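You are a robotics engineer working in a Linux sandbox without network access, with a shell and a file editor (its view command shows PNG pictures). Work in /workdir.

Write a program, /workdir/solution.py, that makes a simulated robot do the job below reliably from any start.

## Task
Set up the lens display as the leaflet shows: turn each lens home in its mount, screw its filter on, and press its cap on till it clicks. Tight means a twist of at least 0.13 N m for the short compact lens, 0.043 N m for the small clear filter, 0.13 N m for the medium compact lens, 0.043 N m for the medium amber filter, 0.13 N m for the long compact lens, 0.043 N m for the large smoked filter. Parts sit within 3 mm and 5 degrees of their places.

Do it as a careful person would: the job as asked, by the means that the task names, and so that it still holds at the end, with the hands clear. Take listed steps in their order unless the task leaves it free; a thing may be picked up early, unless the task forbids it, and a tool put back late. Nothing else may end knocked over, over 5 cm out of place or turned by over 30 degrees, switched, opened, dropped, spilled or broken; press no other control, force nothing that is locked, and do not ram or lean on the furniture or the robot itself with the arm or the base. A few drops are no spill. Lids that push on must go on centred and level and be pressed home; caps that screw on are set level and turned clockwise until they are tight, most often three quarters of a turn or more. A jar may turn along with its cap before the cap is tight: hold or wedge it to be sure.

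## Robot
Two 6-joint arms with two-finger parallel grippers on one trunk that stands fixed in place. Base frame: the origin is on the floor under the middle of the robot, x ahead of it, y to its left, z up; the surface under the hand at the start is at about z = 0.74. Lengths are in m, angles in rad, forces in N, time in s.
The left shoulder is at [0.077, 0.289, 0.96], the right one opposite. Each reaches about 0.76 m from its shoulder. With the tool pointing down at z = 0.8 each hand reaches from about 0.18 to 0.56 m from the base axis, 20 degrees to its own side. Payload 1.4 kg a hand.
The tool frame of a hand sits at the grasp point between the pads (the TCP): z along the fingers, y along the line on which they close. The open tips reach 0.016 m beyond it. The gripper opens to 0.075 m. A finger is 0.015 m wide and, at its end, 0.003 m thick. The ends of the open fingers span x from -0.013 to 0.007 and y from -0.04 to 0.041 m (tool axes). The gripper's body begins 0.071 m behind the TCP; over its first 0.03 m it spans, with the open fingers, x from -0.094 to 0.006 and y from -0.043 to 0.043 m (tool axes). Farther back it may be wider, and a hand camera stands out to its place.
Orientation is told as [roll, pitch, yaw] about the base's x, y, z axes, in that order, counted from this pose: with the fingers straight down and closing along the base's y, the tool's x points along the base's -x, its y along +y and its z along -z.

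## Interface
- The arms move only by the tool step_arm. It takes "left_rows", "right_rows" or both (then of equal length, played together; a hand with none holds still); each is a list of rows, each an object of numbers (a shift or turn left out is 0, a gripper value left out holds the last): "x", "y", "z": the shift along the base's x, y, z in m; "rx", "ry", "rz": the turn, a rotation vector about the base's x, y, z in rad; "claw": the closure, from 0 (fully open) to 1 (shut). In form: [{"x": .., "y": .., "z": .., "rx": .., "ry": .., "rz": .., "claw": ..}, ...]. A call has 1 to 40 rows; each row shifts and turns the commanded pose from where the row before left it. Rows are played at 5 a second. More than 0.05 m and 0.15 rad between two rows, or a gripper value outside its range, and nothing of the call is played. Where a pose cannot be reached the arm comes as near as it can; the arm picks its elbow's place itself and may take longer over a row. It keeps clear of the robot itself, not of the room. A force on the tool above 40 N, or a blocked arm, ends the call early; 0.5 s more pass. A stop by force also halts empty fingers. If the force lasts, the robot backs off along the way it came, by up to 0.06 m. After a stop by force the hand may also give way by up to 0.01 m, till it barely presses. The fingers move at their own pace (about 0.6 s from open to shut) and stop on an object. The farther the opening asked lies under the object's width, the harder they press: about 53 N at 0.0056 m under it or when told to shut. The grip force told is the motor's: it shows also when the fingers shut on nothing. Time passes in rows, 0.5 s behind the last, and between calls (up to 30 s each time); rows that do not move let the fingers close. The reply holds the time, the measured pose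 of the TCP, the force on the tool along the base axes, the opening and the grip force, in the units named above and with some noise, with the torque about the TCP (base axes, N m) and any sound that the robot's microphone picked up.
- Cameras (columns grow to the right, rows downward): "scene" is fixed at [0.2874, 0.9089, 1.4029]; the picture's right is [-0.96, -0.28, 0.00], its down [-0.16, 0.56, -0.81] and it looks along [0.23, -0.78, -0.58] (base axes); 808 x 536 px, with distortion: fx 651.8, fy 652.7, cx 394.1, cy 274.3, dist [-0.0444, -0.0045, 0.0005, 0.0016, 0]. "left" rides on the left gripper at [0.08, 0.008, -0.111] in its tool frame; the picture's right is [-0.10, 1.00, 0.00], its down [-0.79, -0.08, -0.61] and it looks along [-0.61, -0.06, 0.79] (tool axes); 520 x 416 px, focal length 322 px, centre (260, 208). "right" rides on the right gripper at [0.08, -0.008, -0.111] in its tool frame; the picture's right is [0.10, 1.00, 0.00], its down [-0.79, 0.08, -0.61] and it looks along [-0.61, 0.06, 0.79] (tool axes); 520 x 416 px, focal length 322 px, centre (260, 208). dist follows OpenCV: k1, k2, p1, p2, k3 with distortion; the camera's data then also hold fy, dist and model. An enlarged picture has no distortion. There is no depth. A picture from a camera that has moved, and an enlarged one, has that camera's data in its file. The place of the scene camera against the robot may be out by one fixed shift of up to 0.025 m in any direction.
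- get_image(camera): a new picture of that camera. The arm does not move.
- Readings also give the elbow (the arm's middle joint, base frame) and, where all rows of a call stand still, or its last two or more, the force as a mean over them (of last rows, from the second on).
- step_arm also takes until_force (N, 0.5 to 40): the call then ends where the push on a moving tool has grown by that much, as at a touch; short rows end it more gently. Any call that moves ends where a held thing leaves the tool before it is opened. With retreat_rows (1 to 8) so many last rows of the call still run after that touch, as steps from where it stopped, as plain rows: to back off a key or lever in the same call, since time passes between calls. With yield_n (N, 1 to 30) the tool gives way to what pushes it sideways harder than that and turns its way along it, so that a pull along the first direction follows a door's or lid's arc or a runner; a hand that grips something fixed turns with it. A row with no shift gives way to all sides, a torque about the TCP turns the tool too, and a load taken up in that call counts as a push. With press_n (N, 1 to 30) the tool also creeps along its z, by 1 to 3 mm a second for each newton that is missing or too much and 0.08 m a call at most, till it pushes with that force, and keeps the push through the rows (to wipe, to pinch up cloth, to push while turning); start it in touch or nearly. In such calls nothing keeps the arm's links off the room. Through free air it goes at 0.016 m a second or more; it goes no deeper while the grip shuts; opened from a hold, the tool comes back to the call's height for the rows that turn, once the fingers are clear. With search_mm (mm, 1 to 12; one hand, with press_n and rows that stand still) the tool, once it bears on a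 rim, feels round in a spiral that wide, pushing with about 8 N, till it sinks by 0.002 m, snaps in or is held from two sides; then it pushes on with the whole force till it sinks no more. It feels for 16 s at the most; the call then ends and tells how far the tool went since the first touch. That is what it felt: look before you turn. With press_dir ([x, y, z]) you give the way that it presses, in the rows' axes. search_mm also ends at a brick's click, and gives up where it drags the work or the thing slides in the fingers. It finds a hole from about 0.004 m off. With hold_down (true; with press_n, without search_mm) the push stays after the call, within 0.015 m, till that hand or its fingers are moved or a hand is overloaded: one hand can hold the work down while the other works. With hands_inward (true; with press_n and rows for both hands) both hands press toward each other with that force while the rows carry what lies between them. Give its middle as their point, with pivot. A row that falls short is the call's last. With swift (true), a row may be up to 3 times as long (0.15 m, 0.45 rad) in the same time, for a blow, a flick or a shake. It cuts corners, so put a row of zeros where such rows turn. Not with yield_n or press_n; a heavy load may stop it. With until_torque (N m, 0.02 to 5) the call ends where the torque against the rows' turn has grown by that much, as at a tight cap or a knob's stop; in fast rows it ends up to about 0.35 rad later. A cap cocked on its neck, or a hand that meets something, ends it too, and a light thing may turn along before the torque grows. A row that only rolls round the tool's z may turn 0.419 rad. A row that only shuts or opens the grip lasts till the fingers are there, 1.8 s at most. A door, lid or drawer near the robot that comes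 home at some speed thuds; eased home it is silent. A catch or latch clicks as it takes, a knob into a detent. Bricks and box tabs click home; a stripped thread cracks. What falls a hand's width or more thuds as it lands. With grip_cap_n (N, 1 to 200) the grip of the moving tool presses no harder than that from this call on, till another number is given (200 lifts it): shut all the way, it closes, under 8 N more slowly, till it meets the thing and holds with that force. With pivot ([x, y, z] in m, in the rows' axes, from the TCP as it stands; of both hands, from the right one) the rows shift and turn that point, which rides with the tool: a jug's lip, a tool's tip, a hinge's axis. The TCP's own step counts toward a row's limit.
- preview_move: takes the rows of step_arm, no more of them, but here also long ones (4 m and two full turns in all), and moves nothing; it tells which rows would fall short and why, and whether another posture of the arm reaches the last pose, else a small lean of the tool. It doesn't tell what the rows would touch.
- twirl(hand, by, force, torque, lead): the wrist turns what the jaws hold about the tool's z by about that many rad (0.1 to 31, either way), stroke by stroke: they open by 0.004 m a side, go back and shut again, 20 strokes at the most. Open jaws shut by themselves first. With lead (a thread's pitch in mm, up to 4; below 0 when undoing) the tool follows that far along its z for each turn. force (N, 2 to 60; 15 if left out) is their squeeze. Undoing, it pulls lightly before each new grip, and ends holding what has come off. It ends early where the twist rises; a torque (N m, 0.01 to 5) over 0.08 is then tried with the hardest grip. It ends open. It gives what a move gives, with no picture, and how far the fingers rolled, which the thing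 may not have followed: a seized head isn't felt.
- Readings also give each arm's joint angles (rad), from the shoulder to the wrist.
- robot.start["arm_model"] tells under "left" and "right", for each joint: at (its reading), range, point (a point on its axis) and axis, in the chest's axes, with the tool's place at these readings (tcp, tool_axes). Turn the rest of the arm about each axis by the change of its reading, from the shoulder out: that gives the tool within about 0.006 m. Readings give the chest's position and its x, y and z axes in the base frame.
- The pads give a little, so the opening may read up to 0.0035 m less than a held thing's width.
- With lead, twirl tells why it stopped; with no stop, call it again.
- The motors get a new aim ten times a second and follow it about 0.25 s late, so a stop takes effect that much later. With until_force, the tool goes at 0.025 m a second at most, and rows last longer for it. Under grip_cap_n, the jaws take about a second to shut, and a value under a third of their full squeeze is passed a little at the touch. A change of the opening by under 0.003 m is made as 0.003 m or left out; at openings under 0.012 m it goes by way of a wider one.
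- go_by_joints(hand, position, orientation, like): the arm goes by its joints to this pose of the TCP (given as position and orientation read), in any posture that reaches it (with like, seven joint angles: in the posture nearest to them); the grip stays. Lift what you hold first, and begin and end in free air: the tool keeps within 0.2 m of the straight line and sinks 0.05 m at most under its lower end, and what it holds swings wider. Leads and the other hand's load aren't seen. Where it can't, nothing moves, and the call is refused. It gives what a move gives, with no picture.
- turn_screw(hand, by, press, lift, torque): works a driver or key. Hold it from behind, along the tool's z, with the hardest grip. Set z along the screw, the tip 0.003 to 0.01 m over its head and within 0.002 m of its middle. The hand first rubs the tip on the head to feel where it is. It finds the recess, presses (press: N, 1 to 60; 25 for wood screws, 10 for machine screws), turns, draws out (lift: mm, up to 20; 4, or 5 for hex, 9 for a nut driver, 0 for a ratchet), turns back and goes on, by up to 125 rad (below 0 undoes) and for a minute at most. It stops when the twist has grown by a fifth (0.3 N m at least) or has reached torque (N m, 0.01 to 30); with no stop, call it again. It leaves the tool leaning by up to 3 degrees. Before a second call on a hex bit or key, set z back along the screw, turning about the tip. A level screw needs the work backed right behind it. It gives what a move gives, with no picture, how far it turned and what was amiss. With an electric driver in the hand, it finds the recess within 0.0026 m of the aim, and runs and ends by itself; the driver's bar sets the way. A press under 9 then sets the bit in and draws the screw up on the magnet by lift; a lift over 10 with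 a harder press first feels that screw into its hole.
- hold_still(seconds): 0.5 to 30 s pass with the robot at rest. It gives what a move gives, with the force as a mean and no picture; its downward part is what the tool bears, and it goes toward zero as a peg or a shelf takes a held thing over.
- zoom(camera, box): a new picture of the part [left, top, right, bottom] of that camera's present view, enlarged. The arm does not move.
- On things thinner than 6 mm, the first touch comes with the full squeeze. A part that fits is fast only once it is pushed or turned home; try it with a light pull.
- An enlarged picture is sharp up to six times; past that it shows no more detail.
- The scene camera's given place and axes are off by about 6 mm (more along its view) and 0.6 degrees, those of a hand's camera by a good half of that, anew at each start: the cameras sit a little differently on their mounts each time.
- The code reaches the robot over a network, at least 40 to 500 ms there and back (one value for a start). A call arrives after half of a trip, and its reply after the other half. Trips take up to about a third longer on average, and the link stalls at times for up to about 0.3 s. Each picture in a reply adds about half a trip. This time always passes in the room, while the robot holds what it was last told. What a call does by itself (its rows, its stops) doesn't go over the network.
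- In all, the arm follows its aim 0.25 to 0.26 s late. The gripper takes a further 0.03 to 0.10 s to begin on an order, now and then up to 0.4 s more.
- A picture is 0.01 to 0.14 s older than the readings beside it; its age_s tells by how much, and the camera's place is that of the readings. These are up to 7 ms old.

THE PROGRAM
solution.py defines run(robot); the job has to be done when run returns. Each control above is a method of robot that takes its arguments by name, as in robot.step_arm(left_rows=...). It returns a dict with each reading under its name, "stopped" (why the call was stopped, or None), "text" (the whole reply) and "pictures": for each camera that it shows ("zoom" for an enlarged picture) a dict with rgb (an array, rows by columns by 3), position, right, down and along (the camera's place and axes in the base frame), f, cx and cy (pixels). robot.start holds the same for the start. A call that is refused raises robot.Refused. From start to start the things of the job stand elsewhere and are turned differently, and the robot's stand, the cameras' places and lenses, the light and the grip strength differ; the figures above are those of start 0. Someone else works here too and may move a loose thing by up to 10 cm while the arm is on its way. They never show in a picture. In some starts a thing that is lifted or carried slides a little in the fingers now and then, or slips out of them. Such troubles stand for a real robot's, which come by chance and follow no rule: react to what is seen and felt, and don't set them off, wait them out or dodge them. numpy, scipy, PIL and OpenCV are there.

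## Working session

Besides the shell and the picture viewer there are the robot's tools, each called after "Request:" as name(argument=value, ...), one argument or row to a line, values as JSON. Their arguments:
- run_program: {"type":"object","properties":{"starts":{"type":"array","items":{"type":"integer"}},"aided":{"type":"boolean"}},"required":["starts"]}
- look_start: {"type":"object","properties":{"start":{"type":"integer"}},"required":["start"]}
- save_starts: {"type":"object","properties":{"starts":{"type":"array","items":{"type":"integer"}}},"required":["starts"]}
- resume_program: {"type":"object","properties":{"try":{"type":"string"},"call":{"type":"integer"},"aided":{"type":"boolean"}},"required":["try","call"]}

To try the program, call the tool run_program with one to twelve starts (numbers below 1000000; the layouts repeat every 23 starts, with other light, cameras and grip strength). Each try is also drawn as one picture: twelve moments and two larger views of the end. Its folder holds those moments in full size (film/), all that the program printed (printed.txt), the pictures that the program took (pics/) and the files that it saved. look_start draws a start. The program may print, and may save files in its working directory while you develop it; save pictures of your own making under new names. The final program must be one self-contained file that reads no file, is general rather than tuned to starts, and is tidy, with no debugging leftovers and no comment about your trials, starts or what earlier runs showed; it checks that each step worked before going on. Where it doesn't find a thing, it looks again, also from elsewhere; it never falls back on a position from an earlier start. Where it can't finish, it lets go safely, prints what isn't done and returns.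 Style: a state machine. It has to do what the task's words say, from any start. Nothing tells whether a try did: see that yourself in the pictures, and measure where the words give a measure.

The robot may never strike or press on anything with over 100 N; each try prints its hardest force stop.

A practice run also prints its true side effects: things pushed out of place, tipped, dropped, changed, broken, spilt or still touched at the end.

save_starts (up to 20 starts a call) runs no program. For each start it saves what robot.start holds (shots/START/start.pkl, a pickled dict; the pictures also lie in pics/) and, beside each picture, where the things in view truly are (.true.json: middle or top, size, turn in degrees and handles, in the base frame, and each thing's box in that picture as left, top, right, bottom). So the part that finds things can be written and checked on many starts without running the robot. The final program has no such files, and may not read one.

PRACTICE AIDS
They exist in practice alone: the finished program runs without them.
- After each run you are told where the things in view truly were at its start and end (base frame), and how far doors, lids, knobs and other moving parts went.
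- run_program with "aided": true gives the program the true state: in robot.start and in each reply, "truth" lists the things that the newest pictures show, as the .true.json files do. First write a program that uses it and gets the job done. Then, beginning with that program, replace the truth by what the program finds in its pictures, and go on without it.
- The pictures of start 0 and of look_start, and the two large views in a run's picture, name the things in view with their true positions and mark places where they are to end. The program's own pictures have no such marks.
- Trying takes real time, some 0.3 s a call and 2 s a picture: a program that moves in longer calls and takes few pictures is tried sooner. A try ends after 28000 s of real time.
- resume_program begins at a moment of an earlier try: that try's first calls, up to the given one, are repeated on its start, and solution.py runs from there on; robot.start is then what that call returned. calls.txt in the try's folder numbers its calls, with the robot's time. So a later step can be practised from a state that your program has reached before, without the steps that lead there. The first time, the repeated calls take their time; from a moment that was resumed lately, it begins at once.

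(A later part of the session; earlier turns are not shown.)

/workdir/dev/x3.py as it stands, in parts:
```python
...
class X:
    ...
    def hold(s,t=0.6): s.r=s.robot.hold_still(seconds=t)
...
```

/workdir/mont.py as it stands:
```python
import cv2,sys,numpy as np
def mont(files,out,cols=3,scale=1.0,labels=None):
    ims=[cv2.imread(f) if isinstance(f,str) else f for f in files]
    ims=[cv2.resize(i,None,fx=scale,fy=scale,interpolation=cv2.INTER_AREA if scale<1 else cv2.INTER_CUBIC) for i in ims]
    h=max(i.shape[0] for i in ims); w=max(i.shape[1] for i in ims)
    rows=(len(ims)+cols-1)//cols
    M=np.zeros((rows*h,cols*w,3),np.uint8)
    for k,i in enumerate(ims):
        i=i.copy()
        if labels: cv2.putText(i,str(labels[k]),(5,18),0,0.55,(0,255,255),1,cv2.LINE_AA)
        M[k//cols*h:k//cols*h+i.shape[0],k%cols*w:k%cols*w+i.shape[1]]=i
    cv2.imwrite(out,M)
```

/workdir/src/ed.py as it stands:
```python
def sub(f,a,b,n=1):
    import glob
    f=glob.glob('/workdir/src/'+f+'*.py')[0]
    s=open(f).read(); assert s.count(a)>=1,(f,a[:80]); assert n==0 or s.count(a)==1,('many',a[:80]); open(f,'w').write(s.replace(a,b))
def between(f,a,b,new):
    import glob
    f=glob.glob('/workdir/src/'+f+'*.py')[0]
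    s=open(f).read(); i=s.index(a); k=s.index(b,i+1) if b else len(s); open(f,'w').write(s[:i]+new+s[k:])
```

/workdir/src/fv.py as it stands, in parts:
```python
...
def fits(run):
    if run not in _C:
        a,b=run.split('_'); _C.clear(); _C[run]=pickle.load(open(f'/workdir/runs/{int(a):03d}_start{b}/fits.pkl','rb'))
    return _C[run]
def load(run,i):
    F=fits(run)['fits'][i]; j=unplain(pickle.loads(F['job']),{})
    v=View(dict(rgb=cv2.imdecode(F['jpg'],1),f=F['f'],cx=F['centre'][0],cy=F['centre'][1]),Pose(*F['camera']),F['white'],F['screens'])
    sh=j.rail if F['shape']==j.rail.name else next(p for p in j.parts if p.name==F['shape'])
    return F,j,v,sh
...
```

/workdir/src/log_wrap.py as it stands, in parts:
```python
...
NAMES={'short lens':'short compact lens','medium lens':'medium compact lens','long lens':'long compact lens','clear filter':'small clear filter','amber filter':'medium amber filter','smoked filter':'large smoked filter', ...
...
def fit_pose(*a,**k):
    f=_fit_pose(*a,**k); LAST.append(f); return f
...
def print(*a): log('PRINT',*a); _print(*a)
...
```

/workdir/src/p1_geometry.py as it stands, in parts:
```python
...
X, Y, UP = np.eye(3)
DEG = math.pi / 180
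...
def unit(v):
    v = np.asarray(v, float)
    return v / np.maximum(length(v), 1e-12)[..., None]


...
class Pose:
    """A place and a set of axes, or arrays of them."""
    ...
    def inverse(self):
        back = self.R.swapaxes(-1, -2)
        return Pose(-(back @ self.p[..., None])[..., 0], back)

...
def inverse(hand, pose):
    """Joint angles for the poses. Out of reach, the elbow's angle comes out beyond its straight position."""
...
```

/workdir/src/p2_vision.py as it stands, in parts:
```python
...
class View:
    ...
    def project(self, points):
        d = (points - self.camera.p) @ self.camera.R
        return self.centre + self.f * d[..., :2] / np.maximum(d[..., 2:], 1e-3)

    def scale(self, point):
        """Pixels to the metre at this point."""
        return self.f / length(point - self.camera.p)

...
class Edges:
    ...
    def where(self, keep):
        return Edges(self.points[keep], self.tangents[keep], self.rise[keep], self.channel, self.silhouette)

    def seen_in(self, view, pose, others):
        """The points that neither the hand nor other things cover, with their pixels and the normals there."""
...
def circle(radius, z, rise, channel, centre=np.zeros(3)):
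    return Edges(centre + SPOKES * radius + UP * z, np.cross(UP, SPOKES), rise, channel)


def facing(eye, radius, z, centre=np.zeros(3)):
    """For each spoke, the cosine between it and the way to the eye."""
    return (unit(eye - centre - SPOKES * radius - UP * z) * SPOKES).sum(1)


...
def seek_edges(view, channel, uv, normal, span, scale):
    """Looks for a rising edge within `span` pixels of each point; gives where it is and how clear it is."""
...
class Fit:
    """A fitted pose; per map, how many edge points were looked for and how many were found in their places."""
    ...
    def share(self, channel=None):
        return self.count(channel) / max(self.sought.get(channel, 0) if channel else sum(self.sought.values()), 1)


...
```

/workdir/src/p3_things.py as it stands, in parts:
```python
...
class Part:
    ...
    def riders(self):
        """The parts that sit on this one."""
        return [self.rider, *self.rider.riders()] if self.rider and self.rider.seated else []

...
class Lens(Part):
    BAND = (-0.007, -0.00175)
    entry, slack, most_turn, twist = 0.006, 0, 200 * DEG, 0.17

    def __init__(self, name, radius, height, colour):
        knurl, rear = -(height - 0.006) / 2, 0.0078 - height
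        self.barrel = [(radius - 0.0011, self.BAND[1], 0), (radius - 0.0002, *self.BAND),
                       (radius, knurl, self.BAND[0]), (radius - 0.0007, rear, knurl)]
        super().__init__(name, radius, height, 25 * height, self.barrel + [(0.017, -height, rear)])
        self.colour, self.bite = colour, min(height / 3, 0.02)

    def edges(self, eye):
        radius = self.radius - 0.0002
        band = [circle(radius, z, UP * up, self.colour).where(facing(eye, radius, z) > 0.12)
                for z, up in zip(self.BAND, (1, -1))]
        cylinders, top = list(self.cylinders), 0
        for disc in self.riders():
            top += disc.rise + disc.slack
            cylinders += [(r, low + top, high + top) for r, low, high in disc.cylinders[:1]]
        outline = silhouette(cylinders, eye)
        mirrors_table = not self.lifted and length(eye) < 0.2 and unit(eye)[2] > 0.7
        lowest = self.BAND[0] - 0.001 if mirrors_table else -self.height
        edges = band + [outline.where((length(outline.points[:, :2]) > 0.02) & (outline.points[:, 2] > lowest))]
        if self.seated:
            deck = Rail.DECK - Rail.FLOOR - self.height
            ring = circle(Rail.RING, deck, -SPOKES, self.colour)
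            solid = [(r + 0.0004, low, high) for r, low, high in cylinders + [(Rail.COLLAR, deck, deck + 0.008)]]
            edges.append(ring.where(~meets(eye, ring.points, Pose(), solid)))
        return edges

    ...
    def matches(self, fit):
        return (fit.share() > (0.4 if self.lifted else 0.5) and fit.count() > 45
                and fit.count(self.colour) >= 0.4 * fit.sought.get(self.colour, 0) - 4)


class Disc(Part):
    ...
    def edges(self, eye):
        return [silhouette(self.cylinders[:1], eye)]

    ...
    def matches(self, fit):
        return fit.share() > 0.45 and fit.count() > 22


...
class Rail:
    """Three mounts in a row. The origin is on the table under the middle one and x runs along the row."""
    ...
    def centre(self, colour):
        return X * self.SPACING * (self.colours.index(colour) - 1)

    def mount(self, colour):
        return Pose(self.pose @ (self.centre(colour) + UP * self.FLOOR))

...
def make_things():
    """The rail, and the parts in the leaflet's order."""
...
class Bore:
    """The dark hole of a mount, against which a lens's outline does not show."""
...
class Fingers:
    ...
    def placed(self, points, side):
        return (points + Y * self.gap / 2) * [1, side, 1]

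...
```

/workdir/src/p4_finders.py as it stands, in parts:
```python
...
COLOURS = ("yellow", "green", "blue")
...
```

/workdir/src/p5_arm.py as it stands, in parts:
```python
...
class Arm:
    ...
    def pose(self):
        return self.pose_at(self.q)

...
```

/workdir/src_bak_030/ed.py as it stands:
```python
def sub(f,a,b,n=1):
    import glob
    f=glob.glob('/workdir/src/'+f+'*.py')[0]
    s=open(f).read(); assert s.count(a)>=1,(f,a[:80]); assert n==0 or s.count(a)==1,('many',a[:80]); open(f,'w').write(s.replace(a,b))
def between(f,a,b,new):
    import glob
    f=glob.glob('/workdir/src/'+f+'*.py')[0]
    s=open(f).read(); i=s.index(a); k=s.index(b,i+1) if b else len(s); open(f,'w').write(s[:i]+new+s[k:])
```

View /workdir/v/a.png

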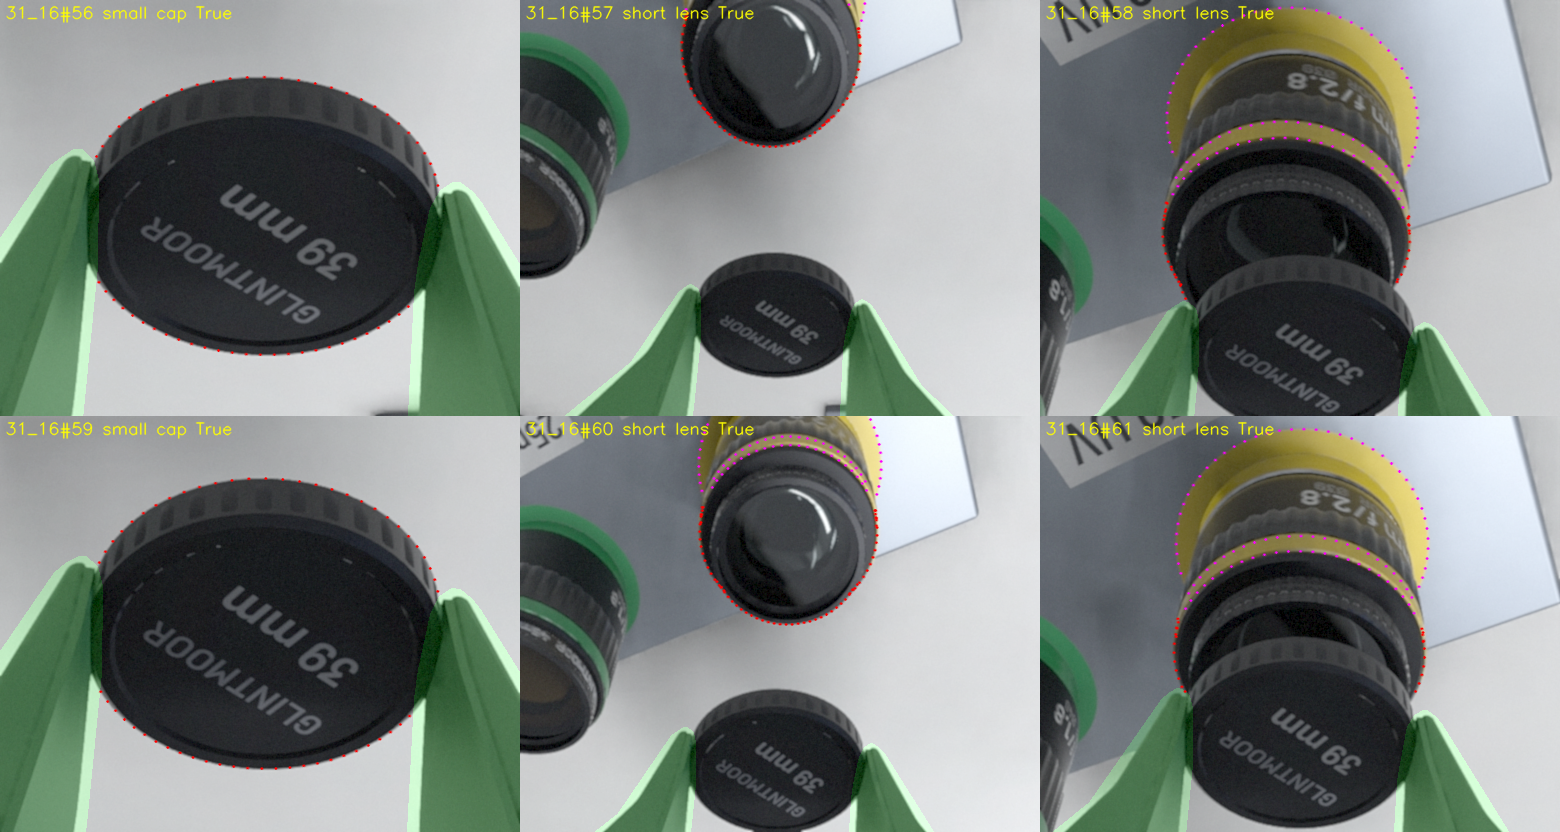

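```bash
cd /workdir/src; cat > t_rel.py <<'E'
from fv import *
import glob
np.set_printoptions(precision=1,suppress=True,linewidth=200,sign=' ')
N={'short lens':'short compact lens','medium lens':'medium compact lens','long lens':'long compact lens','clear filter':'small clear filter','amber filter':'medium amber filter','smoked filter':'large smoked filter','small cap':'small pinch cap','medium cap':'medium pinch cap','large cap':'large pinch cap','lens display rail':'lens display rail'}
rows=[]
for run in sys.argv[1:]:
    FF=fits(run)['fits']; hd=None
    for i,F in enumerate(FF):
        if F['kind']!='match': continue
        F,j,v,sh=load(run,i); a=j.arm; p=j.part
        if a.held is None or p.seated: continue
        if sh is p: hd=(Pose(*F['fit']).p-F['guess'][0],a.pose); continue
        if not F['ok']: continue
        t=F['truth']; fit=Pose(*F['fit'])
        held=a.pose@a.hold@(UP*-p.height/2)-np.array(t[N[p.name]]['centre'])
        lens=p.lens()
        if sh is j.rail:
            end=FF[-1]['truth'][N[p.name]]['centre']; seat=fit@(j.rail.centre(p.colour)+UP*(Rail.FLOOR+p.height/2))-end
        else: seat=fit@(UP*-lens.height/2)-np.array(t[N[lens.name]]['centre'])
        ray=unit(a.pose.p-v.camera.p); out=unit(ray*[1,1,0]); side=np.cross(UP,out); B=np.array([out,side,UP])
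        rows.append((p.name,F['reach'],run,i,B@(seat-held)*1000,math.acos(-ray[2])/DEG,B@hd[0]*1000))
for r in sorted(rows,key=lambda r:r[:3]): print('%-14s %.3f %s #%d'%r[:4],r[4],'ang %.0f'%r[5],'heldcorr',r[6])
E
python t_rel.py 31_10 31_16 31_20 31_22
```

```text
amber filter   0.004 31_10 #43 [ 0.3 -0.1 -0.8] ang 56 heldcorr [-0.2  1.   0.1]
amber filter   0.004 31_16 #38 [ 1.6 -0.2 -1. ] ang 62 heldcorr [-0.5  0.9  1. ]
amber filter   0.004 31_20 #104 [ 0.8 -0.4 -0.9] ang 57 heldcorr [-2.   0.8  1.9]
amber filter   0.004 31_22 #55 [ 1.8  0.7 -1.1] ang 52 heldcorr [-0.1  1.   0.9]
amber filter   0.020 31_10 #42 [ 0.3 -0.6 -1.3] ang 56 heldcorr [-0.2  1.   0.1]
amber filter   0.020 31_16 #37 [ 1.3 -0.5 -1.3] ang 62 heldcorr [-0.5  0.9  1. ]
amber filter   0.020 31_20 #103 [ 0.6 -0.2 -1.1] ang 57 heldcorr [-2.   0.8  1.9]
amber filter   0.020 31_22 #54 [ 2.2  0.1 -1.5] ang 52 heldcorr [-0.1  1.   0.9]
clear filter   0.004 31_10 #36 [ 2.3 -0.3 -1. ] ang 66 heldcorr [-0.8  0.2 -0.8]
clear filter   0.004 31_16 #31 [ 2.5  0.1 -1.2] ang 51 heldcorr [ 0.3  1.   0.7]
clear filter   0.020 31_10 #35 [ 2.9  0.1 -2.6] ang 66 heldcorr [-0.8  0.2 -0.8]
clear filter   0.020 31_16 #30 [ 2.  -0.2 -2.9] ang 52 heldcorr [ 0.3  1.   0.7]
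clear filter   0.020 31_20 #33 [ 1.4 -0.1 -1.5] ang 47 heldcorr [-1.   0.5  0.1]
large cap      0.004 31_10 #79 [ 1.2 -0.8 -0.5] ang 40 heldcorr [-0.2  0.6  0.1]
large cap      0.004 31_20 #132 [ 1.2 -0.2  0.5] ang 70 heldcorr [-0.2  0.9 -0.1]
large cap      0.004 31_22 #74 [ 1.5  0.5 -1. ] ang 44 heldcorr [-0.2 -0.3  1. ]
large cap      0.020 31_10 #78 [ 0.9 -0.6 -0.9] ang 41 heldcorr [-0.2  0.6  0.1]
large cap      0.020 31_20 #131 [ 0.3 -0.1 -0.7] ang 72 heldcorr [-0.2  0.9 -0.1]
large cap      0.020 31_22 #73 [ 1.7  0.7 -0.8] ang 46 heldcorr [-0.2 -0.3  1. ]
long lens      0.004 31_10 #26 [ 0.8  0.3 -0.2] ang 36 heldcorr [ 0.2  0.7 -0.1]
long lens      0.004 31_16 #24 [ 0.1  0.3  0.3] ang 63 heldcorr [ 0.2 -0.8 -0. ]
long lens      0.004 31_20 #27 [ 0.4  0.9  0.2] ang 36 heldcorr [ 1.2 -0.   0.2]
long lens      0.004 31_22 #45 [-0.2 -0.4 -0.5] ang 37 heldcorr [ 0.4  0.8 -0.4]
long lens      0.004 31_22 #48 [-0.4 -0.  -0.3] ang 37 heldcorr [ 0.7  1.2 -2.9]
long lens      0.020 31_10 #25 [-0.2 -0.5 -0.5] ang 36 heldcorr [ 0.2  0.7 -0.1]
long lens      0.020 31_16 #23 [ 0.3  0.  -0.1] ang 63 heldcorr [ 0.2 -0.8 -0. ]
long lens      0.020 31_20 #26 [ 0.1 -0.5 -0.2] ang 36 heldcorr [ 1.2 -0.   0.2]
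long lens      0.020 31_22 #44 [-0.3 -0.2  0.2] ang 37 heldcorr [ 0.4  0.8 -0.4]
long lens      0.020 31_22 #47 [-0.5 -0.6  0.3] ang 37 heldcorr [ 0.7  1.2 -2.9]
medium cap     0.004 31_10 #68 [ 0.1  0.3 -0.1] ang 74 heldcorr [ 0.6 -0.6 -0. ]
medium cap     0.004 31_20 #127 [ 1.   0.2 -0.3] ang 55 heldcorr [-0.   0.6  1.5]
medium cap     0.004 31_22 #69 [ 1.3  0.8 -1. ] ang 54 heldcorr [-1.3 -0.5  0.5]
medium cap     0.020 31_10 #67 [ 0.5  0.4 -0. ] ang 77 heldcorr [ 0.6 -0.6 -0. ]
medium cap     0.020 31_20 #126 [ 0.7 -0.4 -1.3] ang 56 heldcorr [-0.   0.6  1.5]
medium cap     0.020 31_22 #68 [ 1.9  0.1 -1.6] ang 55 heldcorr [-1.3 -0.5  0.5]
medium lens    0.004 31_10 #15 [-0.6  0.1 -0.1] ang 76 heldcorr [ 0.2  0.6  1.1]
medium lens    0.004 31_16 #13 [ 0.2 -0.4 -0.3] ang 44 heldcorr [ 0.3 -0.6  0.3]
medium lens    0.004 31_20 #16 [-0.8 -0.1  0.1] ang 41 heldcorr [ 1.5  0.1 -0.6]
medium lens    0.004 31_22 #31 [-0.7  0.   0. ] ang 37 heldcorr [ 1.6  0.8  0. ]
medium lens    0.004 31_22 #34 [-0.1 -0.4  0.1] ang 37 heldcorr [ 0.5  0.7 -0.1]
medium lens    0.020 31_10 #14 [-0.  -0.5 -0.6] ang 75 heldcorr [ 0.2  0.6  1.1]
medium lens    0.020 31_16 #12 [-0.  -0.7 -0.1] ang 44 heldcorr [ 0.3 -0.6  0.3]
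medium lens    0.020 31_20 #15 [-0.4 -0.4  0.4] ang 39 heldcorr [ 1.5  0.1 -0.6]
medium lens    0.020 31_22 #30 [-0.3 -0.2 -0.8] ang 37 heldcorr [ 1.6  0.8  0. ]
medium lens    0.020 31_22 #33 [ 0.1 -0.6 -0.5] ang 37 heldcorr [ 0.5  0.7 -0.1]
short lens     0.004 31_10 #7 [ 0.2  0.2  0.3] ang 67 heldcorr [ 0.6  0.6 -0.1]
short lens     0.004 31_16 #5 [-0.3 -0.  -0.4] ang 53 heldcorr [-0.2 -0.9  1.3]
short lens     0.004 31_20 #8 [ 0.5  0.5  0.4] ang 58 heldcorr [ 1.5 -0.   0.3]
short lens     0.004 31_22 #6 [-1.6  0.3  0.7] ang 57 heldcorr [ -2.2   0.  -27.3]
short lens     0.020 31_10 #6 [-0.3 -0.8  0.3] ang 68 heldcorr [ 0.6  0.6 -0.1]
short lens     0.020 31_16 #4 [ 0.4 -0.3 -0.5] ang 52 heldcorr [-0.2 -0.9  1.3]
short lens     0.020 31_20 #7 [ 0.2 -1.1 -0.1] ang 56 heldcorr [ 1.5 -0.   0.3]
short lens     0.020 31_22 #5 [-1.5 -0.5  0.8] ang 57 heldcorr [ -2.2   0.  -27.3]
small cap      0.004 31_10 #63 [ 2.1  0.4 -0.7] ang 64 heldcorr [-0.4  0.7  0.7]
small cap      0.004 31_16 #58 [ 1.8 -0.6 -0.9] ang 51 heldcorr [ 0.9  0.6  1.4]
small cap      0.004 31_16 #61 [ 2.4  0.1 -2. ] ang 47 heldcorr [ 0.   1.   0.3]
small cap      0.004 31_16 #64 [ 2.5 -0.1 -1.6] ang 44 heldcorr [ 0.3  0.9  0.4]
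small cap      0.004 31_16 #67 [ 2.  -0.6 -1.8] ang 42 heldcorr [ 1.   1.6  0.7]
small cap      0.020 31_10 #62 [ 3.2 -0.4 -3.2] ang 66 heldcorr [-0.4  0.7  0.7]
small cap      0.020 31_16 #57 [ 2.5 -0.2 -2.9] ang 52 heldcorr [ 0.9  0.6  1.4]
small cap      0.020 31_16 #60 [ 2.  -0.  -2.8] ang 51 heldcorr [-0.   1.   0.3]
small cap      0.020 31_16 #63 [ 3.   0.4 -2.3] ang 47 heldcorr [ 0.3  0.9  0.4]
small cap      0.020 31_16 #66 [ 1.9 -0.5 -2.2] ang 44 heldcorr [ 1.   1.6  0.7]
smoked filter  0.004 31_10 #50 [-1.4 -0.2  0.4] ang 71 heldcorr [-1.1 -0.6  0.3]
smoked filter  0.004 31_16 #45 [-0.6 -0.3  1. ] ang 75 heldcorr [-1.   0.6  1.1]
smoked filter  0.004 31_16 #48 [-0.1  0.   1.1] ang 73 heldcorr [-0.9  0.6  0.9]
smoked filter  0.004 31_16 #51 [ 0.9  0.1  0.3] ang 72 heldcorr [-0.5  0.6  1.3]
smoked filter  0.004 31_20 #111 [-1.  -0.1  1.3] ang 70 heldcorr [-1.1  0.7  0.8]
smoked filter  0.004 31_20 #114 [ 0.1  0.1  0.4] ang 69 heldcorr [-0.7  0.7 -0. ]
smoked filter  0.004 31_20 #120 [ 0.8 -0.1 -1.1] ang 42 heldcorr [ 1.1  0.   0.1]
smoked filter  0.004 31_22 #62 [ 2.5  0.1 -1.7] ang 45 heldcorr [ 0.3 -0.3  1.5]
smoked filter  0.020 31_10 #49 [-0.5 -0.1  0.7] ang 72 heldcorr [-1.1 -0.6  0.3]
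smoked filter  0.020 31_16 #44 [-0.9 -0.1  0. ] ang 76 heldcorr [-1.   0.6  1.1]
smoked filter  0.020 31_16 #47 [ 0.2 -0.8 -0.5] ang 75 heldcorr [-0.9  0.6  0.9]
smoked filter  0.020 31_16 #50 [ 1.9 -0.1 -1. ] ang 74 heldcorr [-0.5  0.6  1.3]
smoked filter  0.020 31_20 #110 [-1.  -0.3  0.7] ang 72 heldcorr [-1.1  0.7  0.8]
smoked filter  0.020 31_20 #113 [-0.7  0.2  0.5] ang 71 heldcorr [-0.7  0.7 -0. ]
smoked filter  0.020 31_20 #119 [ 1.  -1.2 -2.1] ang 41 heldcorr [ 1.1  0.   0.1]
smoked filter  0.020 31_22 #61 [ 2.3  0.7 -1.5] ang 45 heldcorr [ 0.3 -0.3  1.5]
```

```bash
cd /workdir/src; cat dv.py | head -40; cat > t_sub.py <<'E'
from fv import *
np.set_printoptions(precision=2,suppress=True,linewidth=200,sign=' ')
# residuals of each edge group of a seated lens, in mm, split by sector (near/side/far)
from collections import defaultdict
D=defaultdict(list)
for run in sys.argv[1:]:
    FF=fits(run)['fits']
    for i,F in enumerate(FF):
        if F['kind']!='match' or not F['ok'] or 'lens' not in F['shape'] or 'rail' in F['shape']: continue
        F,j,v,sh=load(run,i); fit=Pose(*F['fit'])
        if not sh.seated or sh.matches(Fit(fit,{'a':1},{'a':0})): continue
        oth=[p for p in j.placed() if p is not sh and p not in sh.riders()]
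        eye=fit.inverse()@v.camera.p; sc=v.scale(fit.p)
        for g,e in zip(('bandlow','bandhigh','sil','ring'),sh.edges(eye)):
            pts,uv,nrm=e.seen_in(v,fit,oth)
            if not len(pts): continue
            u,w=seek_edges(v,e.channel,uv,nrm,0.001*sc,sc); r=((u-uv)*nrm).sum(1)/sc*1000
            c=unit(pts*[1,1,0])@unit(eye*[1,1,0]); s=np.cross(unit(eye*[1,1,0]),unit(pts*[1,1,0]))[:,2]
            for nm,k in (('near',c>0.6),('side',np.abs(c)<=0.6),('far',c<-0.6)):
                for sub,kk in ((('',True),) if g!='sil' else (('rider',pts[:,2]>0.001),('front',(pts[:,2]<=0.001)&(pts[:,2]>-0.0075)),('low',pts[:,2]<=-0.0075))):
                    m=k&kk&(w>0.5)
                    if nm=='side':
                        if (m&(s>0)).sum()>1 and (m&(s<0)).sum()>1: D[sh.name,g+sub,nm].append((np.median(r[m&(s>0)])+np.median(r[m&(s<0)]))/2)
                    elif m.sum()>3: D[sh.name,g+sub,nm].append(np.median(r[m]))
for k in sorted(D): print(k,len(D[k]),'%.2f +- %.2f'%(np.median(D[k]),np.std(D[k])))
E
python t_sub.py 31_10 31_16
```

```text
import sys,pickle,glob,json,time
sys.path.append('/workdir'); sys.path.append('/workdir/dev')
from mont import mont
for f in sorted(glob.glob('/workdir/src/p[0-9]_*.py')): exec(compile(open(f).read(),f,'exec'))
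np.set_printoptions(precision=4,suppress=True,linewidth=200)
NAMES={'short lens':'short compact lens','medium lens':'medium compact lens','long lens':'long compact lens','clear filter':'small clear filter','amber filter':'medium amber filter','smoked filter':'large smoked filter','small cap':'small pinch cap','medium cap':'medium pinch cap','large cap':'large pinch cap','lens display rail':'lens display rail'}
def readpose(r,h):
    o=r[h+'_orientation']; return Pose(r[h+'_position'],turn(UP,o[2])@turn(Y,o[1])@turn(X,o[0])@FINGERS_DOWN)
def loadrun(run):
    L=pickle.load(open(f'/workdir/runs/{run}/log.pkl','rb')); T={}; W={}
    for l in L:
        for t in l.get('truth') or []: T.setdefault(t['name'],t)
        k,p=list(l['pictures'].items())[0]; h=l.get('hand'); l['pic']=p
        if k!='zoom' or not h: W.setdefault(h,white_of(p['rgb']))
        if h and 'read' in l:
            l['tool']=readpose(l['read'],h); l['gap']=l['read'][h+'_finger_gap']; l['view']=View(p,camera_of(p),W[h],[l['tool']@s for s in Fingers(l['gap']).screens(0.004)])
        else: l['view']=View(p,camera_of(p),W.get(h,white_of(p['rgb'])))
    return L,T
def draw(view,items,z=1.0,gamma=0.6,others=(),blind=False):
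    im=cv2.LUT(view.rgb[...,::-1].copy(),((np.arange(256)/255)**gamma*255).astype(np.uint8))
    if blind: im[...,1]=np.minimum(im[...,1]+view.blind*40,255)
    im=cv2.resize(im,None,fx=z,fy=z,interpolation=cv2.INTER_CUBIC)
    for shape,pose in items:
        for e in shape.edges(pose.inverse()@view.camera.p):
            if not len(e.points): continue
            for u in e.seen_in(view,pose,[o for o in others if o is not shape])[1]: cv2.circle(im,tuple(int(x) for x in (u*z-0.5)*16),12,(0,0,255) if e.channel=='light' else (255,0,255),-1,cv2.LINE_AA,4)
    return im
RUNS=[f'022_start{s}' for s in (1,2,3,6,9,12,14,21)]
def fingercal(L):
    for h in SIDE:
        ls=[l for l in L if l.get('hand')==h]; m=ls[0]['tool'].inverse()@ls[0]['view'].camera
        vs=[View(l['pic'],m,l['view'].white) for l in ls if l['tag']=='fingers' and l['gap']>0.07]; F=Fingers(0.075)
        best=max((fit_pose(vs,F,slide(vs[0],F,Pose(m.axis*d),0.008)[1],(0.002,0.001,0.0006),(.005,.005,.005,.002,.002,.002),prior=Pose()) for d in (-0.008,0,0.008)),key=Fit.count)
        m=best.pose.inverse()@m
        for l in ls: l['mount']=m; l['view']=View(l['pic'],l['tool']@m,l['view'].white,[l['tool']@s for s in Fingers(l['gap']).screens(0.001)])
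class FakeRobot:
    def __init__(s,start): s.start=start
def setup(run):
    L=pickle.load(open(f'/workdir/runs/{run}/log.pkl','rb')); T={}; st=pickle.load(open('/workdir/shots/%s/start.pkl'%run.split('start')[1],'rb')); rail,parts=make_things(); arms={h:Arm(FakeRobot(st),h) for h in SIDE}; S=[]
    for l in L:
('long lens', 'bandhigh', 'near') 15 -0.10 +- 0.24
('long lens', 'bandhigh', 'side') 10 -0.30 +- 0.12
('long lens', 'bandlow', 'near') 15 -0.05 +- 0.24
('long lens', 'bandlow', 'side') 10 -0.14 +- 0.10
('long lens', 'ring', 'near') 7 0.01 +- 0.02
('long lens', 'ring', 'side') 10 0.02 +- 0.05
('long lens', 'silfront', 'far') 8 -0.02 +- 0.06
('long lens', 'silfront', 'side') 18 -0.01 +- 0.05
('long lens', 'sillow', 'near') 3 -0.14 +- 0.06
('long lens', 'sillow', 'side') 10 0.01 +- 0.04
('long lens', 'silrider', 'far') 5 -0.03 +- 0.13
('long lens', 'silrider', 'side') 5 0.09 +- 0.04
('medium lens', 'bandhigh', 'near') 12 -0.39 +- 0.23
('medium lens', 'bandhigh', 'side') 12 -0.35 +- 0.15
('medium lens', 'bandlow', 'near') 12 -0.10 +- 0.29
('medium lens', 'bandlow', 'side') 12 -0.22 +- 0.14
('medium lens', 'ring', 'near') 10 0.00 +- 0.02
('medium lens', 'ring', 'side') 11 0.01 +- 0.03
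('medium lens', 'silfront', 'far') 6 -0.02 +- 0.01
('medium lens', 'silfront', 'side') 14 0.02 +- 0.06
('medium lens', 'sillow', 'near') 3 -0.09 +- 0.06
('medium lens', 'sillow', 'side') 5 0.03 +- 0.05
('medium lens', 'silrider', 'far') 5 -0.04 +- 0.02
('medium lens', 'silrider', 'side') 6 0.14 +- 0.08
('short lens', 'bandhigh', 'near') 20 -0.05 +- 0.09
('short lens', 'bandhigh', 'side') 14 -0.13 +- 0.05
('short lens', 'bandlow', 'near') 20 -0.39 +- 0.22
('short lens', 'bandlow', 'side') 13 -0.33 +- 0.18
('short lens', 'ring', 'near') 17 0.01 +- 0.03
('short lens', 'ring', 'side') 20 -0.06 +- 0.09
('short lens', 'silfront', 'far') 7 -0.01 +- 0.05
('short lens', 'silfront', 'side') 22 -0.03 +- 0.10
('short lens', 'sillow', 'near') 6 0.56 +- 0.24
('short lens', 'sillow', 'side') 6 0.08 +- 0.12
('short lens', 'silrider', 'far') 8 -0.06 +- 0.30
('short lens', 'silrider', 'side') 9 0.04 +- 0.07
```

```bash
cd /workdir/runs; for s in 10 16 20 22; do echo "--- $s"; grep -E "== (insert|withdraw|tighten|press_on|next_part|recover)|lower|press \[|heard|PRINT" 031_start$s/log.txt | grep -v "beyond the\|not to be seen on its seat" | awk '{$1="";$2="";print}' | sed -e 's/ rot [0-9.]*//; s/F \[.*//; s/true \[\([^]]*\)\]/T[\1]/; s/\.0//g; s/yaw.*//' | awk '/== insert/{printf "\n%s %s:",$3,$4; next} /== (tighten|next_part|withdraw|recover)/{printf " >%s",$2; next} /== press_on/{next} /press/{printf " p%s",$4; next} {printf " %s",$0}' | sed -e 's/\( >recover\| >tighten\)\{3,\}/ .../g' | cut -c1-220; echo; done
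```

```text
--- 10
 >next_part
short lens:   lower [-0.6 -0.2 -0] calls 4 T[598 85 778] tilt 0  >tighten >next_part
medium lens:   lower [-0.6 0 0.9] calls 4 T[514 124 785] tilt 0  >tighten >next_part   lower [-0.5 -0.3 1] calls 3 T[353 299 779] tilt 0 
long lens:   lower [0.5 -0 0.9] calls 4 T[431 163 797] tilt 0  >tighten >next_part   lower [0.5 -0.1 -3.6] calls 5 T[357 -177 745] tilt 0 
clear filter:   lower [-2.1 0.4 -0] calls 4 T[598 85 802] tilt 0  >tighten >next_part
amber filter:   lower [-0.7 -0 0.1] calls 3 T[515 124 816] tilt 0  >tighten >next_part
smoked filter:   lower [-0.6 0.1 -1.4] calls 4 T[431 163 840] tilt 0  >tighten >next_part
small cap:   PRINT small cap: its seat is not to be seen >recover   lower [0.8 -0.6 -4.2] calls 5 T[398 21 746] tilt 3 
small cap:   lower [-1.5 0.4 2.7] calls 3 T[598 85 809] tilt 2    ! None ['heard: snap'] p-7.] p-0. >next_part
medium cap:   lower [-0.9 -0.1 1.6] calls 4 T[515 124 824] tilt 3  p-7.] p-0.   ! None ['heard: snap'] p-0. p-0. >next_part
large cap:   PRINT large cap: its seat is not to be seen >recover   lower [1.6 -1.3 -3.1] calls 5 T[358 59 745] tilt 1 
large cap:   lower [-0.5 0 1.6] calls 3 T[432 163 847] tilt 1  p-7.] p-0.   ! None ['heard: snap'] p-0. p-0. >next_part   PRINT The lens display is set up.

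--- 16
 >next_part
short lens:   lower [0.1 1.2 -0.6] calls 4 T[385 72 778] tilt 0  >tighten >next_part
medium lens:   lower [-0.4 0.8 -1.6] calls 4 T[476 56 785] tilt 0  >tighten >next_part   lower [0.7 -0.1 -2.3] calls 5 T[480 215 780] tilt 3 
long lens:   lower [-0.3 0.7 -1.6] calls 4 T[566 40 797] tilt 0  >tighten >next_part
clear filter:   lower [-0.1 -0.1 0] calls 4 T[385 75 803] tilt 0  >tighten >next_part
amber filter:   lower [-1.5 -1.4 -1] calls 3 T[476 56 816] tilt 0  >tighten >next_part
smoked filter:   lower [-0.2 -0.4 -3] calls 4 T[566 40 840] tilt 0  >withdraw
smoked filter:   lower [-1.7 -0.1 -3.6] calls 5 T[566 39 840] tilt 0  >withdraw
smoked filter:   lower [0.2 -0.7 -2.3] calls 4 T[566 39 840] tilt 0  >tighten >next_part
small cap:   lower [0.1 0.6 2.2] calls 3 T[387 75 811] tilt 1  p-7.] p-0. p-0. p-0. p-0. >withdraw
small cap:   lower [-0.4 -0.1 2.3] calls 3 T[385 75 810] tilt 0  p-7.] p-0. p-0. p-0. p-0. >withdraw
small cap:   lower [0.4 1.3 2.7] calls 4 T[385 75 810] tilt 0  p-7.] p-0. p-0. p-0. p-0. >withdraw
small cap:   lower [-1.2 -1.2 2.4] calls 3 T[382 75 810] tilt 1  p-7.] p-0. p-0. p-0. p-0. >withdraw   PRINT small cap: it does not go into its seat ...   PRINT Not done: small cap, medium cap, large cap

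--- 20
 >next_part
short lens:   PRINT short lens: the way it sits in the hand, it can't be put there >recover   lower [-2.1 -0.3 -3.1] calls 4 T[525 572 760] tilt 1 
short lens:   lower [-2.3 0.6 -0.5] calls 4 T[475 -19 778] tilt 0  >tighten >next_part
medium lens:   lower [-1 -0.1 -1.3] calls 4 T[467 73 785] tilt 0  >tighten >next_part   lower [0.1 1.1 0.4] calls 3 T[285 535 780] tilt 2 
long lens:   lower [-0.3 0.2 0.3] calls 3 T[460 165 797] tilt 0  >tighten >next_part
clear filter:   lower [-0.5 0.3 -1.4] calls 3 T[481 -11 803] tilt 1  >tighten   PRINT clear filter: the fingers do not get a hold of it on its seat >recover   PRINT clear filter: no arm can take it where it is ... >next_
amber filter:   lower [-1.6 -0.4 -1.2] calls 3 T[467 73 816] tilt 0  >tighten >next_part
smoked filter:   lower [-0.3 -0.4 -3.9] calls 4 T[460 165 840] tilt 0  >withdraw
smoked filter:   lower [-0.3 -1.1 -3] calls 4 T[459 164 840] tilt 0  >withdraw
smoked filter:   PRINT smoked filter: the way it sits in the hand, it can't be put there >recover   lower [0.1 0.8 1.7] calls 3 T[325 177 745] tilt 1 
smoked filter:   lower [-0.4 0.4 0.7] calls 3 T[459 164 840] tilt 0  >tighten >next_part
medium cap:   lower [-1.3 -0.5 -0.4] calls 4 T[467 73 823] tilt 1  p-7.]   ! None ['heard: snap'] p-0. p-0. >next_part
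large cap:   lower [0 -0.9 -1.3] calls 4 T[459 165 847] tilt 2  p-7.]   ! None ['heard: snap'] p-0. p-0. >next_part   PRINT Not done: clear filter, small cap

--- 22
 >next_part
short lens:   lower [-2.1 0.8 2.4] calls 4 T[492 96 782] tilt 7  ... >next_part
medium lens:   lower [1.4 -1 5.2] calls 3 T[402 95 791] tilt 1  >withdraw
medium lens:   lower [-0.2 -0.2 -0.1] calls 4 T[400 95 785] tilt 0  >tighten >next_part   lower [-0.2 0.6 -6.9] calls 5 T[283 255 779] tilt 1 
long lens:   lower [1.4 -1.4 5.7] calls 3 T[311 94 803] tilt 0  >withdraw
long lens:   lower [-0.3 -0.2 0.4] calls 3 T[307 94 797] tilt 0  >tighten >next_part
amber filter:   lower [-1.7 -0.2 0.2] calls 3 T[400 95 816] tilt 0  >tighten >next_part
smoked filter:   lower [-1.8 -0.4 0.9] calls 4 T[308 94 840] tilt 0  >tighten >next_part
medium cap:   lower [-1.4 -0.1 1.4] calls 3 T[400 95 824] tilt 2  p-7.] p-0. p-0. p-0.   ! None ['heard: snap'] p-0. >next_part
large cap:   lower [0.7 1.6 2.2] calls 3 T[309 96 849] tilt 1  p-7.] p-0. p-0. p-0.   ! None ['heard: snap'] p-0. >next_part   PRINT Not done: short lens, clear filter, small cap
```

```bash
cd /workdir/src; cat > t_band.py <<'E'
from fv import *
# unwrapped strips of seated lenses' near side, by the fitted pose
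ims=[];lab=[]
for run in ('31_10','31_16','31_22'):
    FF=fits(run)['fits']; seen={}
    for i,F in enumerate(FF):
        if F['kind']!='match' or not F['ok'] or 'lens' not in F['shape'] or 'rail' in F['shape'] or F['reach']>0.01: continue
        F,j,v,sh=load(run,i); fit=Pose(*F['fit'])
        if not sh.seated or seen.get(sh.name,0)>=2 or not j.arm.held: continue
        seen[sh.name]=seen.get(sh.name,0)+1
        eye=fit.inverse()@v.camera.p; a0=math.atan2(eye[1],eye[0])
        A,Z=np.meshgrid(a0+np.linspace(-1.2,1.2,250),np.linspace(0.002,-0.012,210)); r=sh.radius-0.0002
        uv=v.project(fit@np.stack([r*np.cos(A),r*np.sin(A),Z],-1).reshape(-1,3)).reshape(210,250,2)
        im=cv2.remap(v.rgb[...,::-1].copy(),np.float32(uv-0.5),None,cv2.INTER_CUBIC); im=cv2.LUT(im,((np.arange(256)/255)**.6*255).astype(np.uint8))
        for z in sh.BAND: im[int(round((0.002-z)/0.014*209)),::6]=(255,0,255)
        ims.append(im); lab.append('%s#%d %.0f'%(run,i,math.acos(unit(eye)[2])/DEG))
mont(ims,'../v/a.png',6,1.0,lab)
E
python t_band.py
```

```text
(no output)
```

View /workdir/v/a.png

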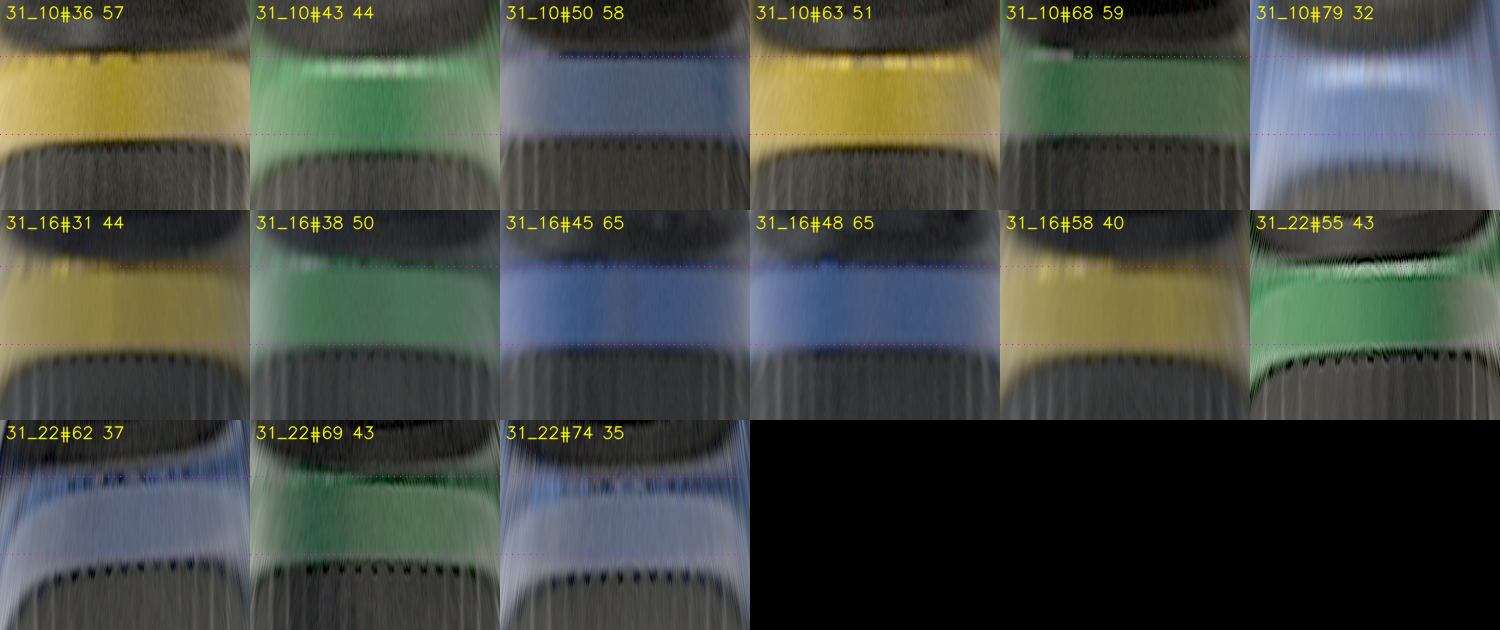

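```bash
cd /workdir/src; python - <<'E'
from ed import *
sub('p3','''        radius = self.radius - 0.0002
        band = [circle(radius, z, UP * up, self.colour).where(facing(eye, radius, z) > 0.12)
                for z, up in zip(self.BAND, (1, -1))]
''','''        band = [circle(self.radius + out, z, UP * up, self.colour).where(facing(eye, self.radius, z) > 0.12)
                for (out, z), up in zip(self.BAND_EDGES, (1, -1))]
''')
sub('p3','''    BAND = (-0.007, -0.00175)
''','''    BAND = (-0.007, -0.00175)
    BAND_EDGES = [[0.0002, -0.007], [-0.0008, -0.002]]
''')
E
cat > t_band2.py <<'E'
from fv import *
np.set_printoptions(precision=2,suppress=True,linewidth=200,sign=' ')
S=[]
for run in ('31_10','31_16','31_20','31_22'):
    FF=fits(run)['fits']; cnt={}
    for i,F in enumerate(FF):
        if F['kind']!='match' or not F['ok'] or 'lens' not in F['shape'] or 'rail' in F['shape']: continue
        if run=='31_22' and F['shape']=='short lens' and i>2: continue
        F,j,v,sh=load(run,i); fit=Pose(*F['fit'])
        if v.scale(fit.p)<3000 or (run=='31_20' and 34<i<100): continue
        oth=[p for p in j.placed() if p is not sh and p not in sh.riders()]+([Bore(j.rail.mount(sh.colour))] if sh.lifted else [])
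        S.append([v,sh,fit,oth,F])
print(len(S))
for it in range(7):
    A=[[],[]];b=[[],[]];nm=[[],[]]; sh_=[]
    for s in S:
        v,sh,fit,oth,F=s
        f=fit_pose([v],sh,fit,(0.001,0.0007),F['spread'],oth,Pose(*F['guess'])); s[2]=fit=f.pose; sh_.append(f.share())
        eye=fit.inverse()@v.camera.p; sc=v.scale(fit.p)
        for g,e in enumerate(sh.edges(eye)[:2]):
            pts,uv,nrm=e.seen_in(v,fit,oth)
            if not len(pts): continue
            u,w=seek_edges(v,e.channel,uv,nrm,0.0008*sc,sc); r=((u-uv)*nrm).sum(1)/sc*1000; k=w>0.5
            J=np.stack([((v.project(fit@(pts+1e-4*d))-uv)*nrm).sum(1)/sc*1e4 for d in (unit(pts*[1,1,0]),UP)],1)
            A[g].append(J[k]); b[g].append(r[k]); nm[g]+=[sh.colour]*k.sum()
    for g in (0,1):
        J,r=np.concatenate(A[g]),np.concatenate(b[g]); x=least_squares(lambda x:J@x-r,[0,0],loss='cauchy',f_scale=0.15).x
        per=[least_squares(lambda x:(J@x-r)[np.array(nm[g])==c],[0,0],loss='cauchy',f_scale=0.15).x for c in COLOURS]
        Lens.BAND_EDGES[g]=list(np.array(Lens.BAND_EDGES[g])+x/1000*1.3); print(it,g,np.array(Lens.BAND_EDGES[g])*1000,'mad %.3f'%np.median(np.abs(J@x-r)),*per,'share %.3f'%np.mean(sh_))
E
time python t_band2.py
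```

```text
129
0 0 [ 0.07 -6.94] mad 0.099 [-0.04  0.09] [-0.16 -0.02] [-0.11  0.05] share 0.893
0 1 [-0.52 -1.94] mad 0.139 [ 0.35  0.11] [ 0.17  0.05] [ 0.16  0.01] share 0.893
1 0 [ 0.08 -6.92] mad 0.053 [ 0.01  0.01] [-0.01 -0.02] [ 0.02  0.05] share 0.945
1 1 [-0.53 -1.95] mad 0.063 [ 0.02  0.02] [ 0.01  0.03] [-0.04 -0.05] share 0.945
2 0 [ 0.08 -6.91] mad 0.052 [-0. -0.] [-0.02 -0.03] [ 0.01  0.04] share 0.944
2 1 [-0.52 -1.94] mad 0.063 [ 0.03  0.03] [ 0.02  0.04] [-0.04 -0.05] share 0.944
3 0 [ 0.08 -6.91] mad 0.051 [-0. -0.] [-0.02 -0.03] [ 0.01  0.03] share 0.944
3 1 [-0.52 -1.93] mad 0.064 [ 0.03  0.03] [ 0.01  0.03] [-0.04 -0.06] share 0.944
4 0 [ 0.08 -6.9 ] mad 0.051 [-0. -0.] [-0.01 -0.03] [ 0.01  0.03] share 0.944
4 1 [-0.52 -1.93] mad 0.064 [ 0.03  0.03] [ 0.01  0.03] [-0.04 -0.06] share 0.944
5 0 [ 0.08 -6.9 ] mad 0.051 [-0. -0.] [-0.02 -0.03] [ 0.01  0.03] share 0.944
5 1 [-0.52 -1.92] mad 0.064 [ 0.03  0.03] [ 0.01  0.03] [-0.04 -0.06] share 0.944
6 0 [ 0.08 -6.89] mad 0.051 [-0. -0.] [-0.02 -0.03] [ 0.01  0.02] share 0.943
6 1 [-0.52 -1.92] mad 0.064 [ 0.03  0.02] [ 0.01  0.03] [-0.04 -0.06] share 0.943
real	0m13.179s
user	0m12.899s
sys	0m0.436s
```

```bash
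cd /workdir/src; python - <<'E'
from ed import *
sub('p3','''        band = [circle(self.radius + out, z, UP * up, self.colour).where(facing(eye, self.radius, z) > 0.12)
                for (out, z), up in zip(self.BAND_EDGES, (1, -1))]
''','''        band = [circle(self.radius + out, z, UP * up, self.colour).where(facing(eye, self.radius, z) > 0.12)
                for z, out, up in zip(self.BAND, (0.0001, -0.0005), (1, -1))]
''')
sub('p3','''    BAND = (-0.007, -0.00175)
    BAND_EDGES = [[0.0002, -0.007], [-0.0008, -0.002]]
''','''    BAND = (-0.00695, -0.00195)
''')
sub('p3','(radius - 0.0002, *self.BAND)','(radius, *self.BAND)')
E
cat > t_rel2.py <<'E'
from fv import *
from collections import defaultdict
np.set_printoptions(precision=1,suppress=True,linewidth=200,sign=' ')
N=NAMES
def fresh(j):
    _,ps=make_things()
    for p,q in zip(j.parts,ps):
        for k in ('radius','height','cylinders','barrel','bores','ring'):
            if hasattr(q,k): setattr(p,k,getattr(q,k))
def refit(F,j,v,sh):
    oth=[p for p in j.placed() if p is not sh and not (isinstance(sh,Lens) and p in sh.riders())]+([Bore(j.rail.mount(sh.colour))] if isinstance(sh,Lens) and sh.lifted else [])
    return fit_pose([v],sh,Pose(*F['fit']),(0.001,0.001,0.0007),F['spread'],oth,Pose(*F['guess']))
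def table(runs,tweak=None,show=False):
  D=defaultdict(list)
  for run in runs:
    FF=fits(run)['fits']; hd=None
    for i,F in enumerate(FF):
        if F['kind']!='match': continue
        F,j,v,sh=load(run,i); a=j.arm; p=j.part
        if a.held is None or p.seated or not F['ok']: continue
        fresh(j)
        if tweak: tweak(j)
        f=refit(F,j,v,sh); fit=f.pose
        if sh is p: hold=a.pose.inverse()@fit; hs=f.share(); continue
        t=F['truth']
        held=a.pose@hold@(UP*-p.height/2)-np.array(t[N[p.name]]['centre'])
        lens=p.lens()
        if sh is j.rail:
            end=FF[-1]['truth'][N[p.name]]['centre']; seat=fit@(j.rail.centre(p.colour)+UP*(Rail.FLOOR+p.height/2))-end
        else: seat=fit@(UP*-lens.height/2)-np.array(t[N[lens.name]]['centre'])
        ray=unit(a.pose.p-v.camera.p); out=unit(ray*[1,1,0]); side=np.cross(UP,out); B=np.array([out,side,UP])
        D[p.name,F['reach']].append([*B@(seat-held)*1000,hs*100,f.share()*100])
        if show: print(p.name,F['reach'],run,i,np.array(D[p.name,F['reach']][-1]))
  for k in sorted(D): print('%-14s %.3f'%k,len(D[k]),np.mean(D[k],0),np.std(D[k],0)[:3])
if __name__=='__main__': table(sys.argv[1:])
E
python t_rel2.py 31_10 31_16 31_20 31_22
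```

```text
amber filter   0.004 4 [ 1.3 -0.  -1.2 96.8 93.7] [ 0.6  0.4  0.1]
amber filter   0.020 4 [ 1.4 -0.3 -1.8 96.8 91.2] [ 0.6  0.3  0.4]
clear filter   0.004 2 [ 2.5 -0.1 -1.2 96.2 91. ] [ 0.1  0.2  0.1]
clear filter   0.020 3 [ 2.1 -0.1 -2.5 96.9 90.7] [ 0.6  0.1  1.1]
large cap      0.004 3 [ 1.4 -0.1 -0.7 97.6 89.9] [ 0.2  0.5  0.9]
large cap      0.020 3 [ 1.4  0.  -1.3 97.6 89.2] [ 0.6  0.6  0.2]
long lens      0.004 5 [ 0.1  0.2 -0.1 88.4 99.8] [ 0.5  0.5  0.3]
long lens      0.020 5 [-0.1 -0.4 -0.  88.4 94. ] [ 0.3  0.2  0.3]
medium cap     0.004 3 [ 1.   0.4 -0.7 94.7 92.8] [ 0.5  0.3  0.5]
medium cap     0.020 3 [ 0.9  0.1 -1.  94.7 91.3] [ 0.7  0.3  0.8]
medium lens    0.004 5 [-0.4 -0.1 -0.  92.8 96.5] [ 0.4  0.2  0.2]
medium lens    0.020 5 [-0.1 -0.4 -0.3 92.8 95.3] [ 0.2  0.2  0.4]
short lens     0.004 4 [-0.6  0.3  0.4 89.3 94.5] [ 0.7  0.1  0.3]
short lens     0.020 4 [-0.6 -0.6  0.3 89.3 96.6] [ 0.6  0.4  0.4]
small cap      0.004 5 [  2.2  -0.1  -1.6 100.   90.2] [ 0.2  0.4  0.6]
small cap      0.020 5 [  2.4  -0.1  -2.7 100.   92.3] [ 0.5  0.3  0.6]
smoked filter  0.004 8 [ 0.2 -0.   0.2 93.6 92.4] [ 1.1  0.2  0.9]
smoked filter  0.020 8 [ 0.7 -0.2 -0.8 93.6 91.8] [ 1.2  0.6  1.2]
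```

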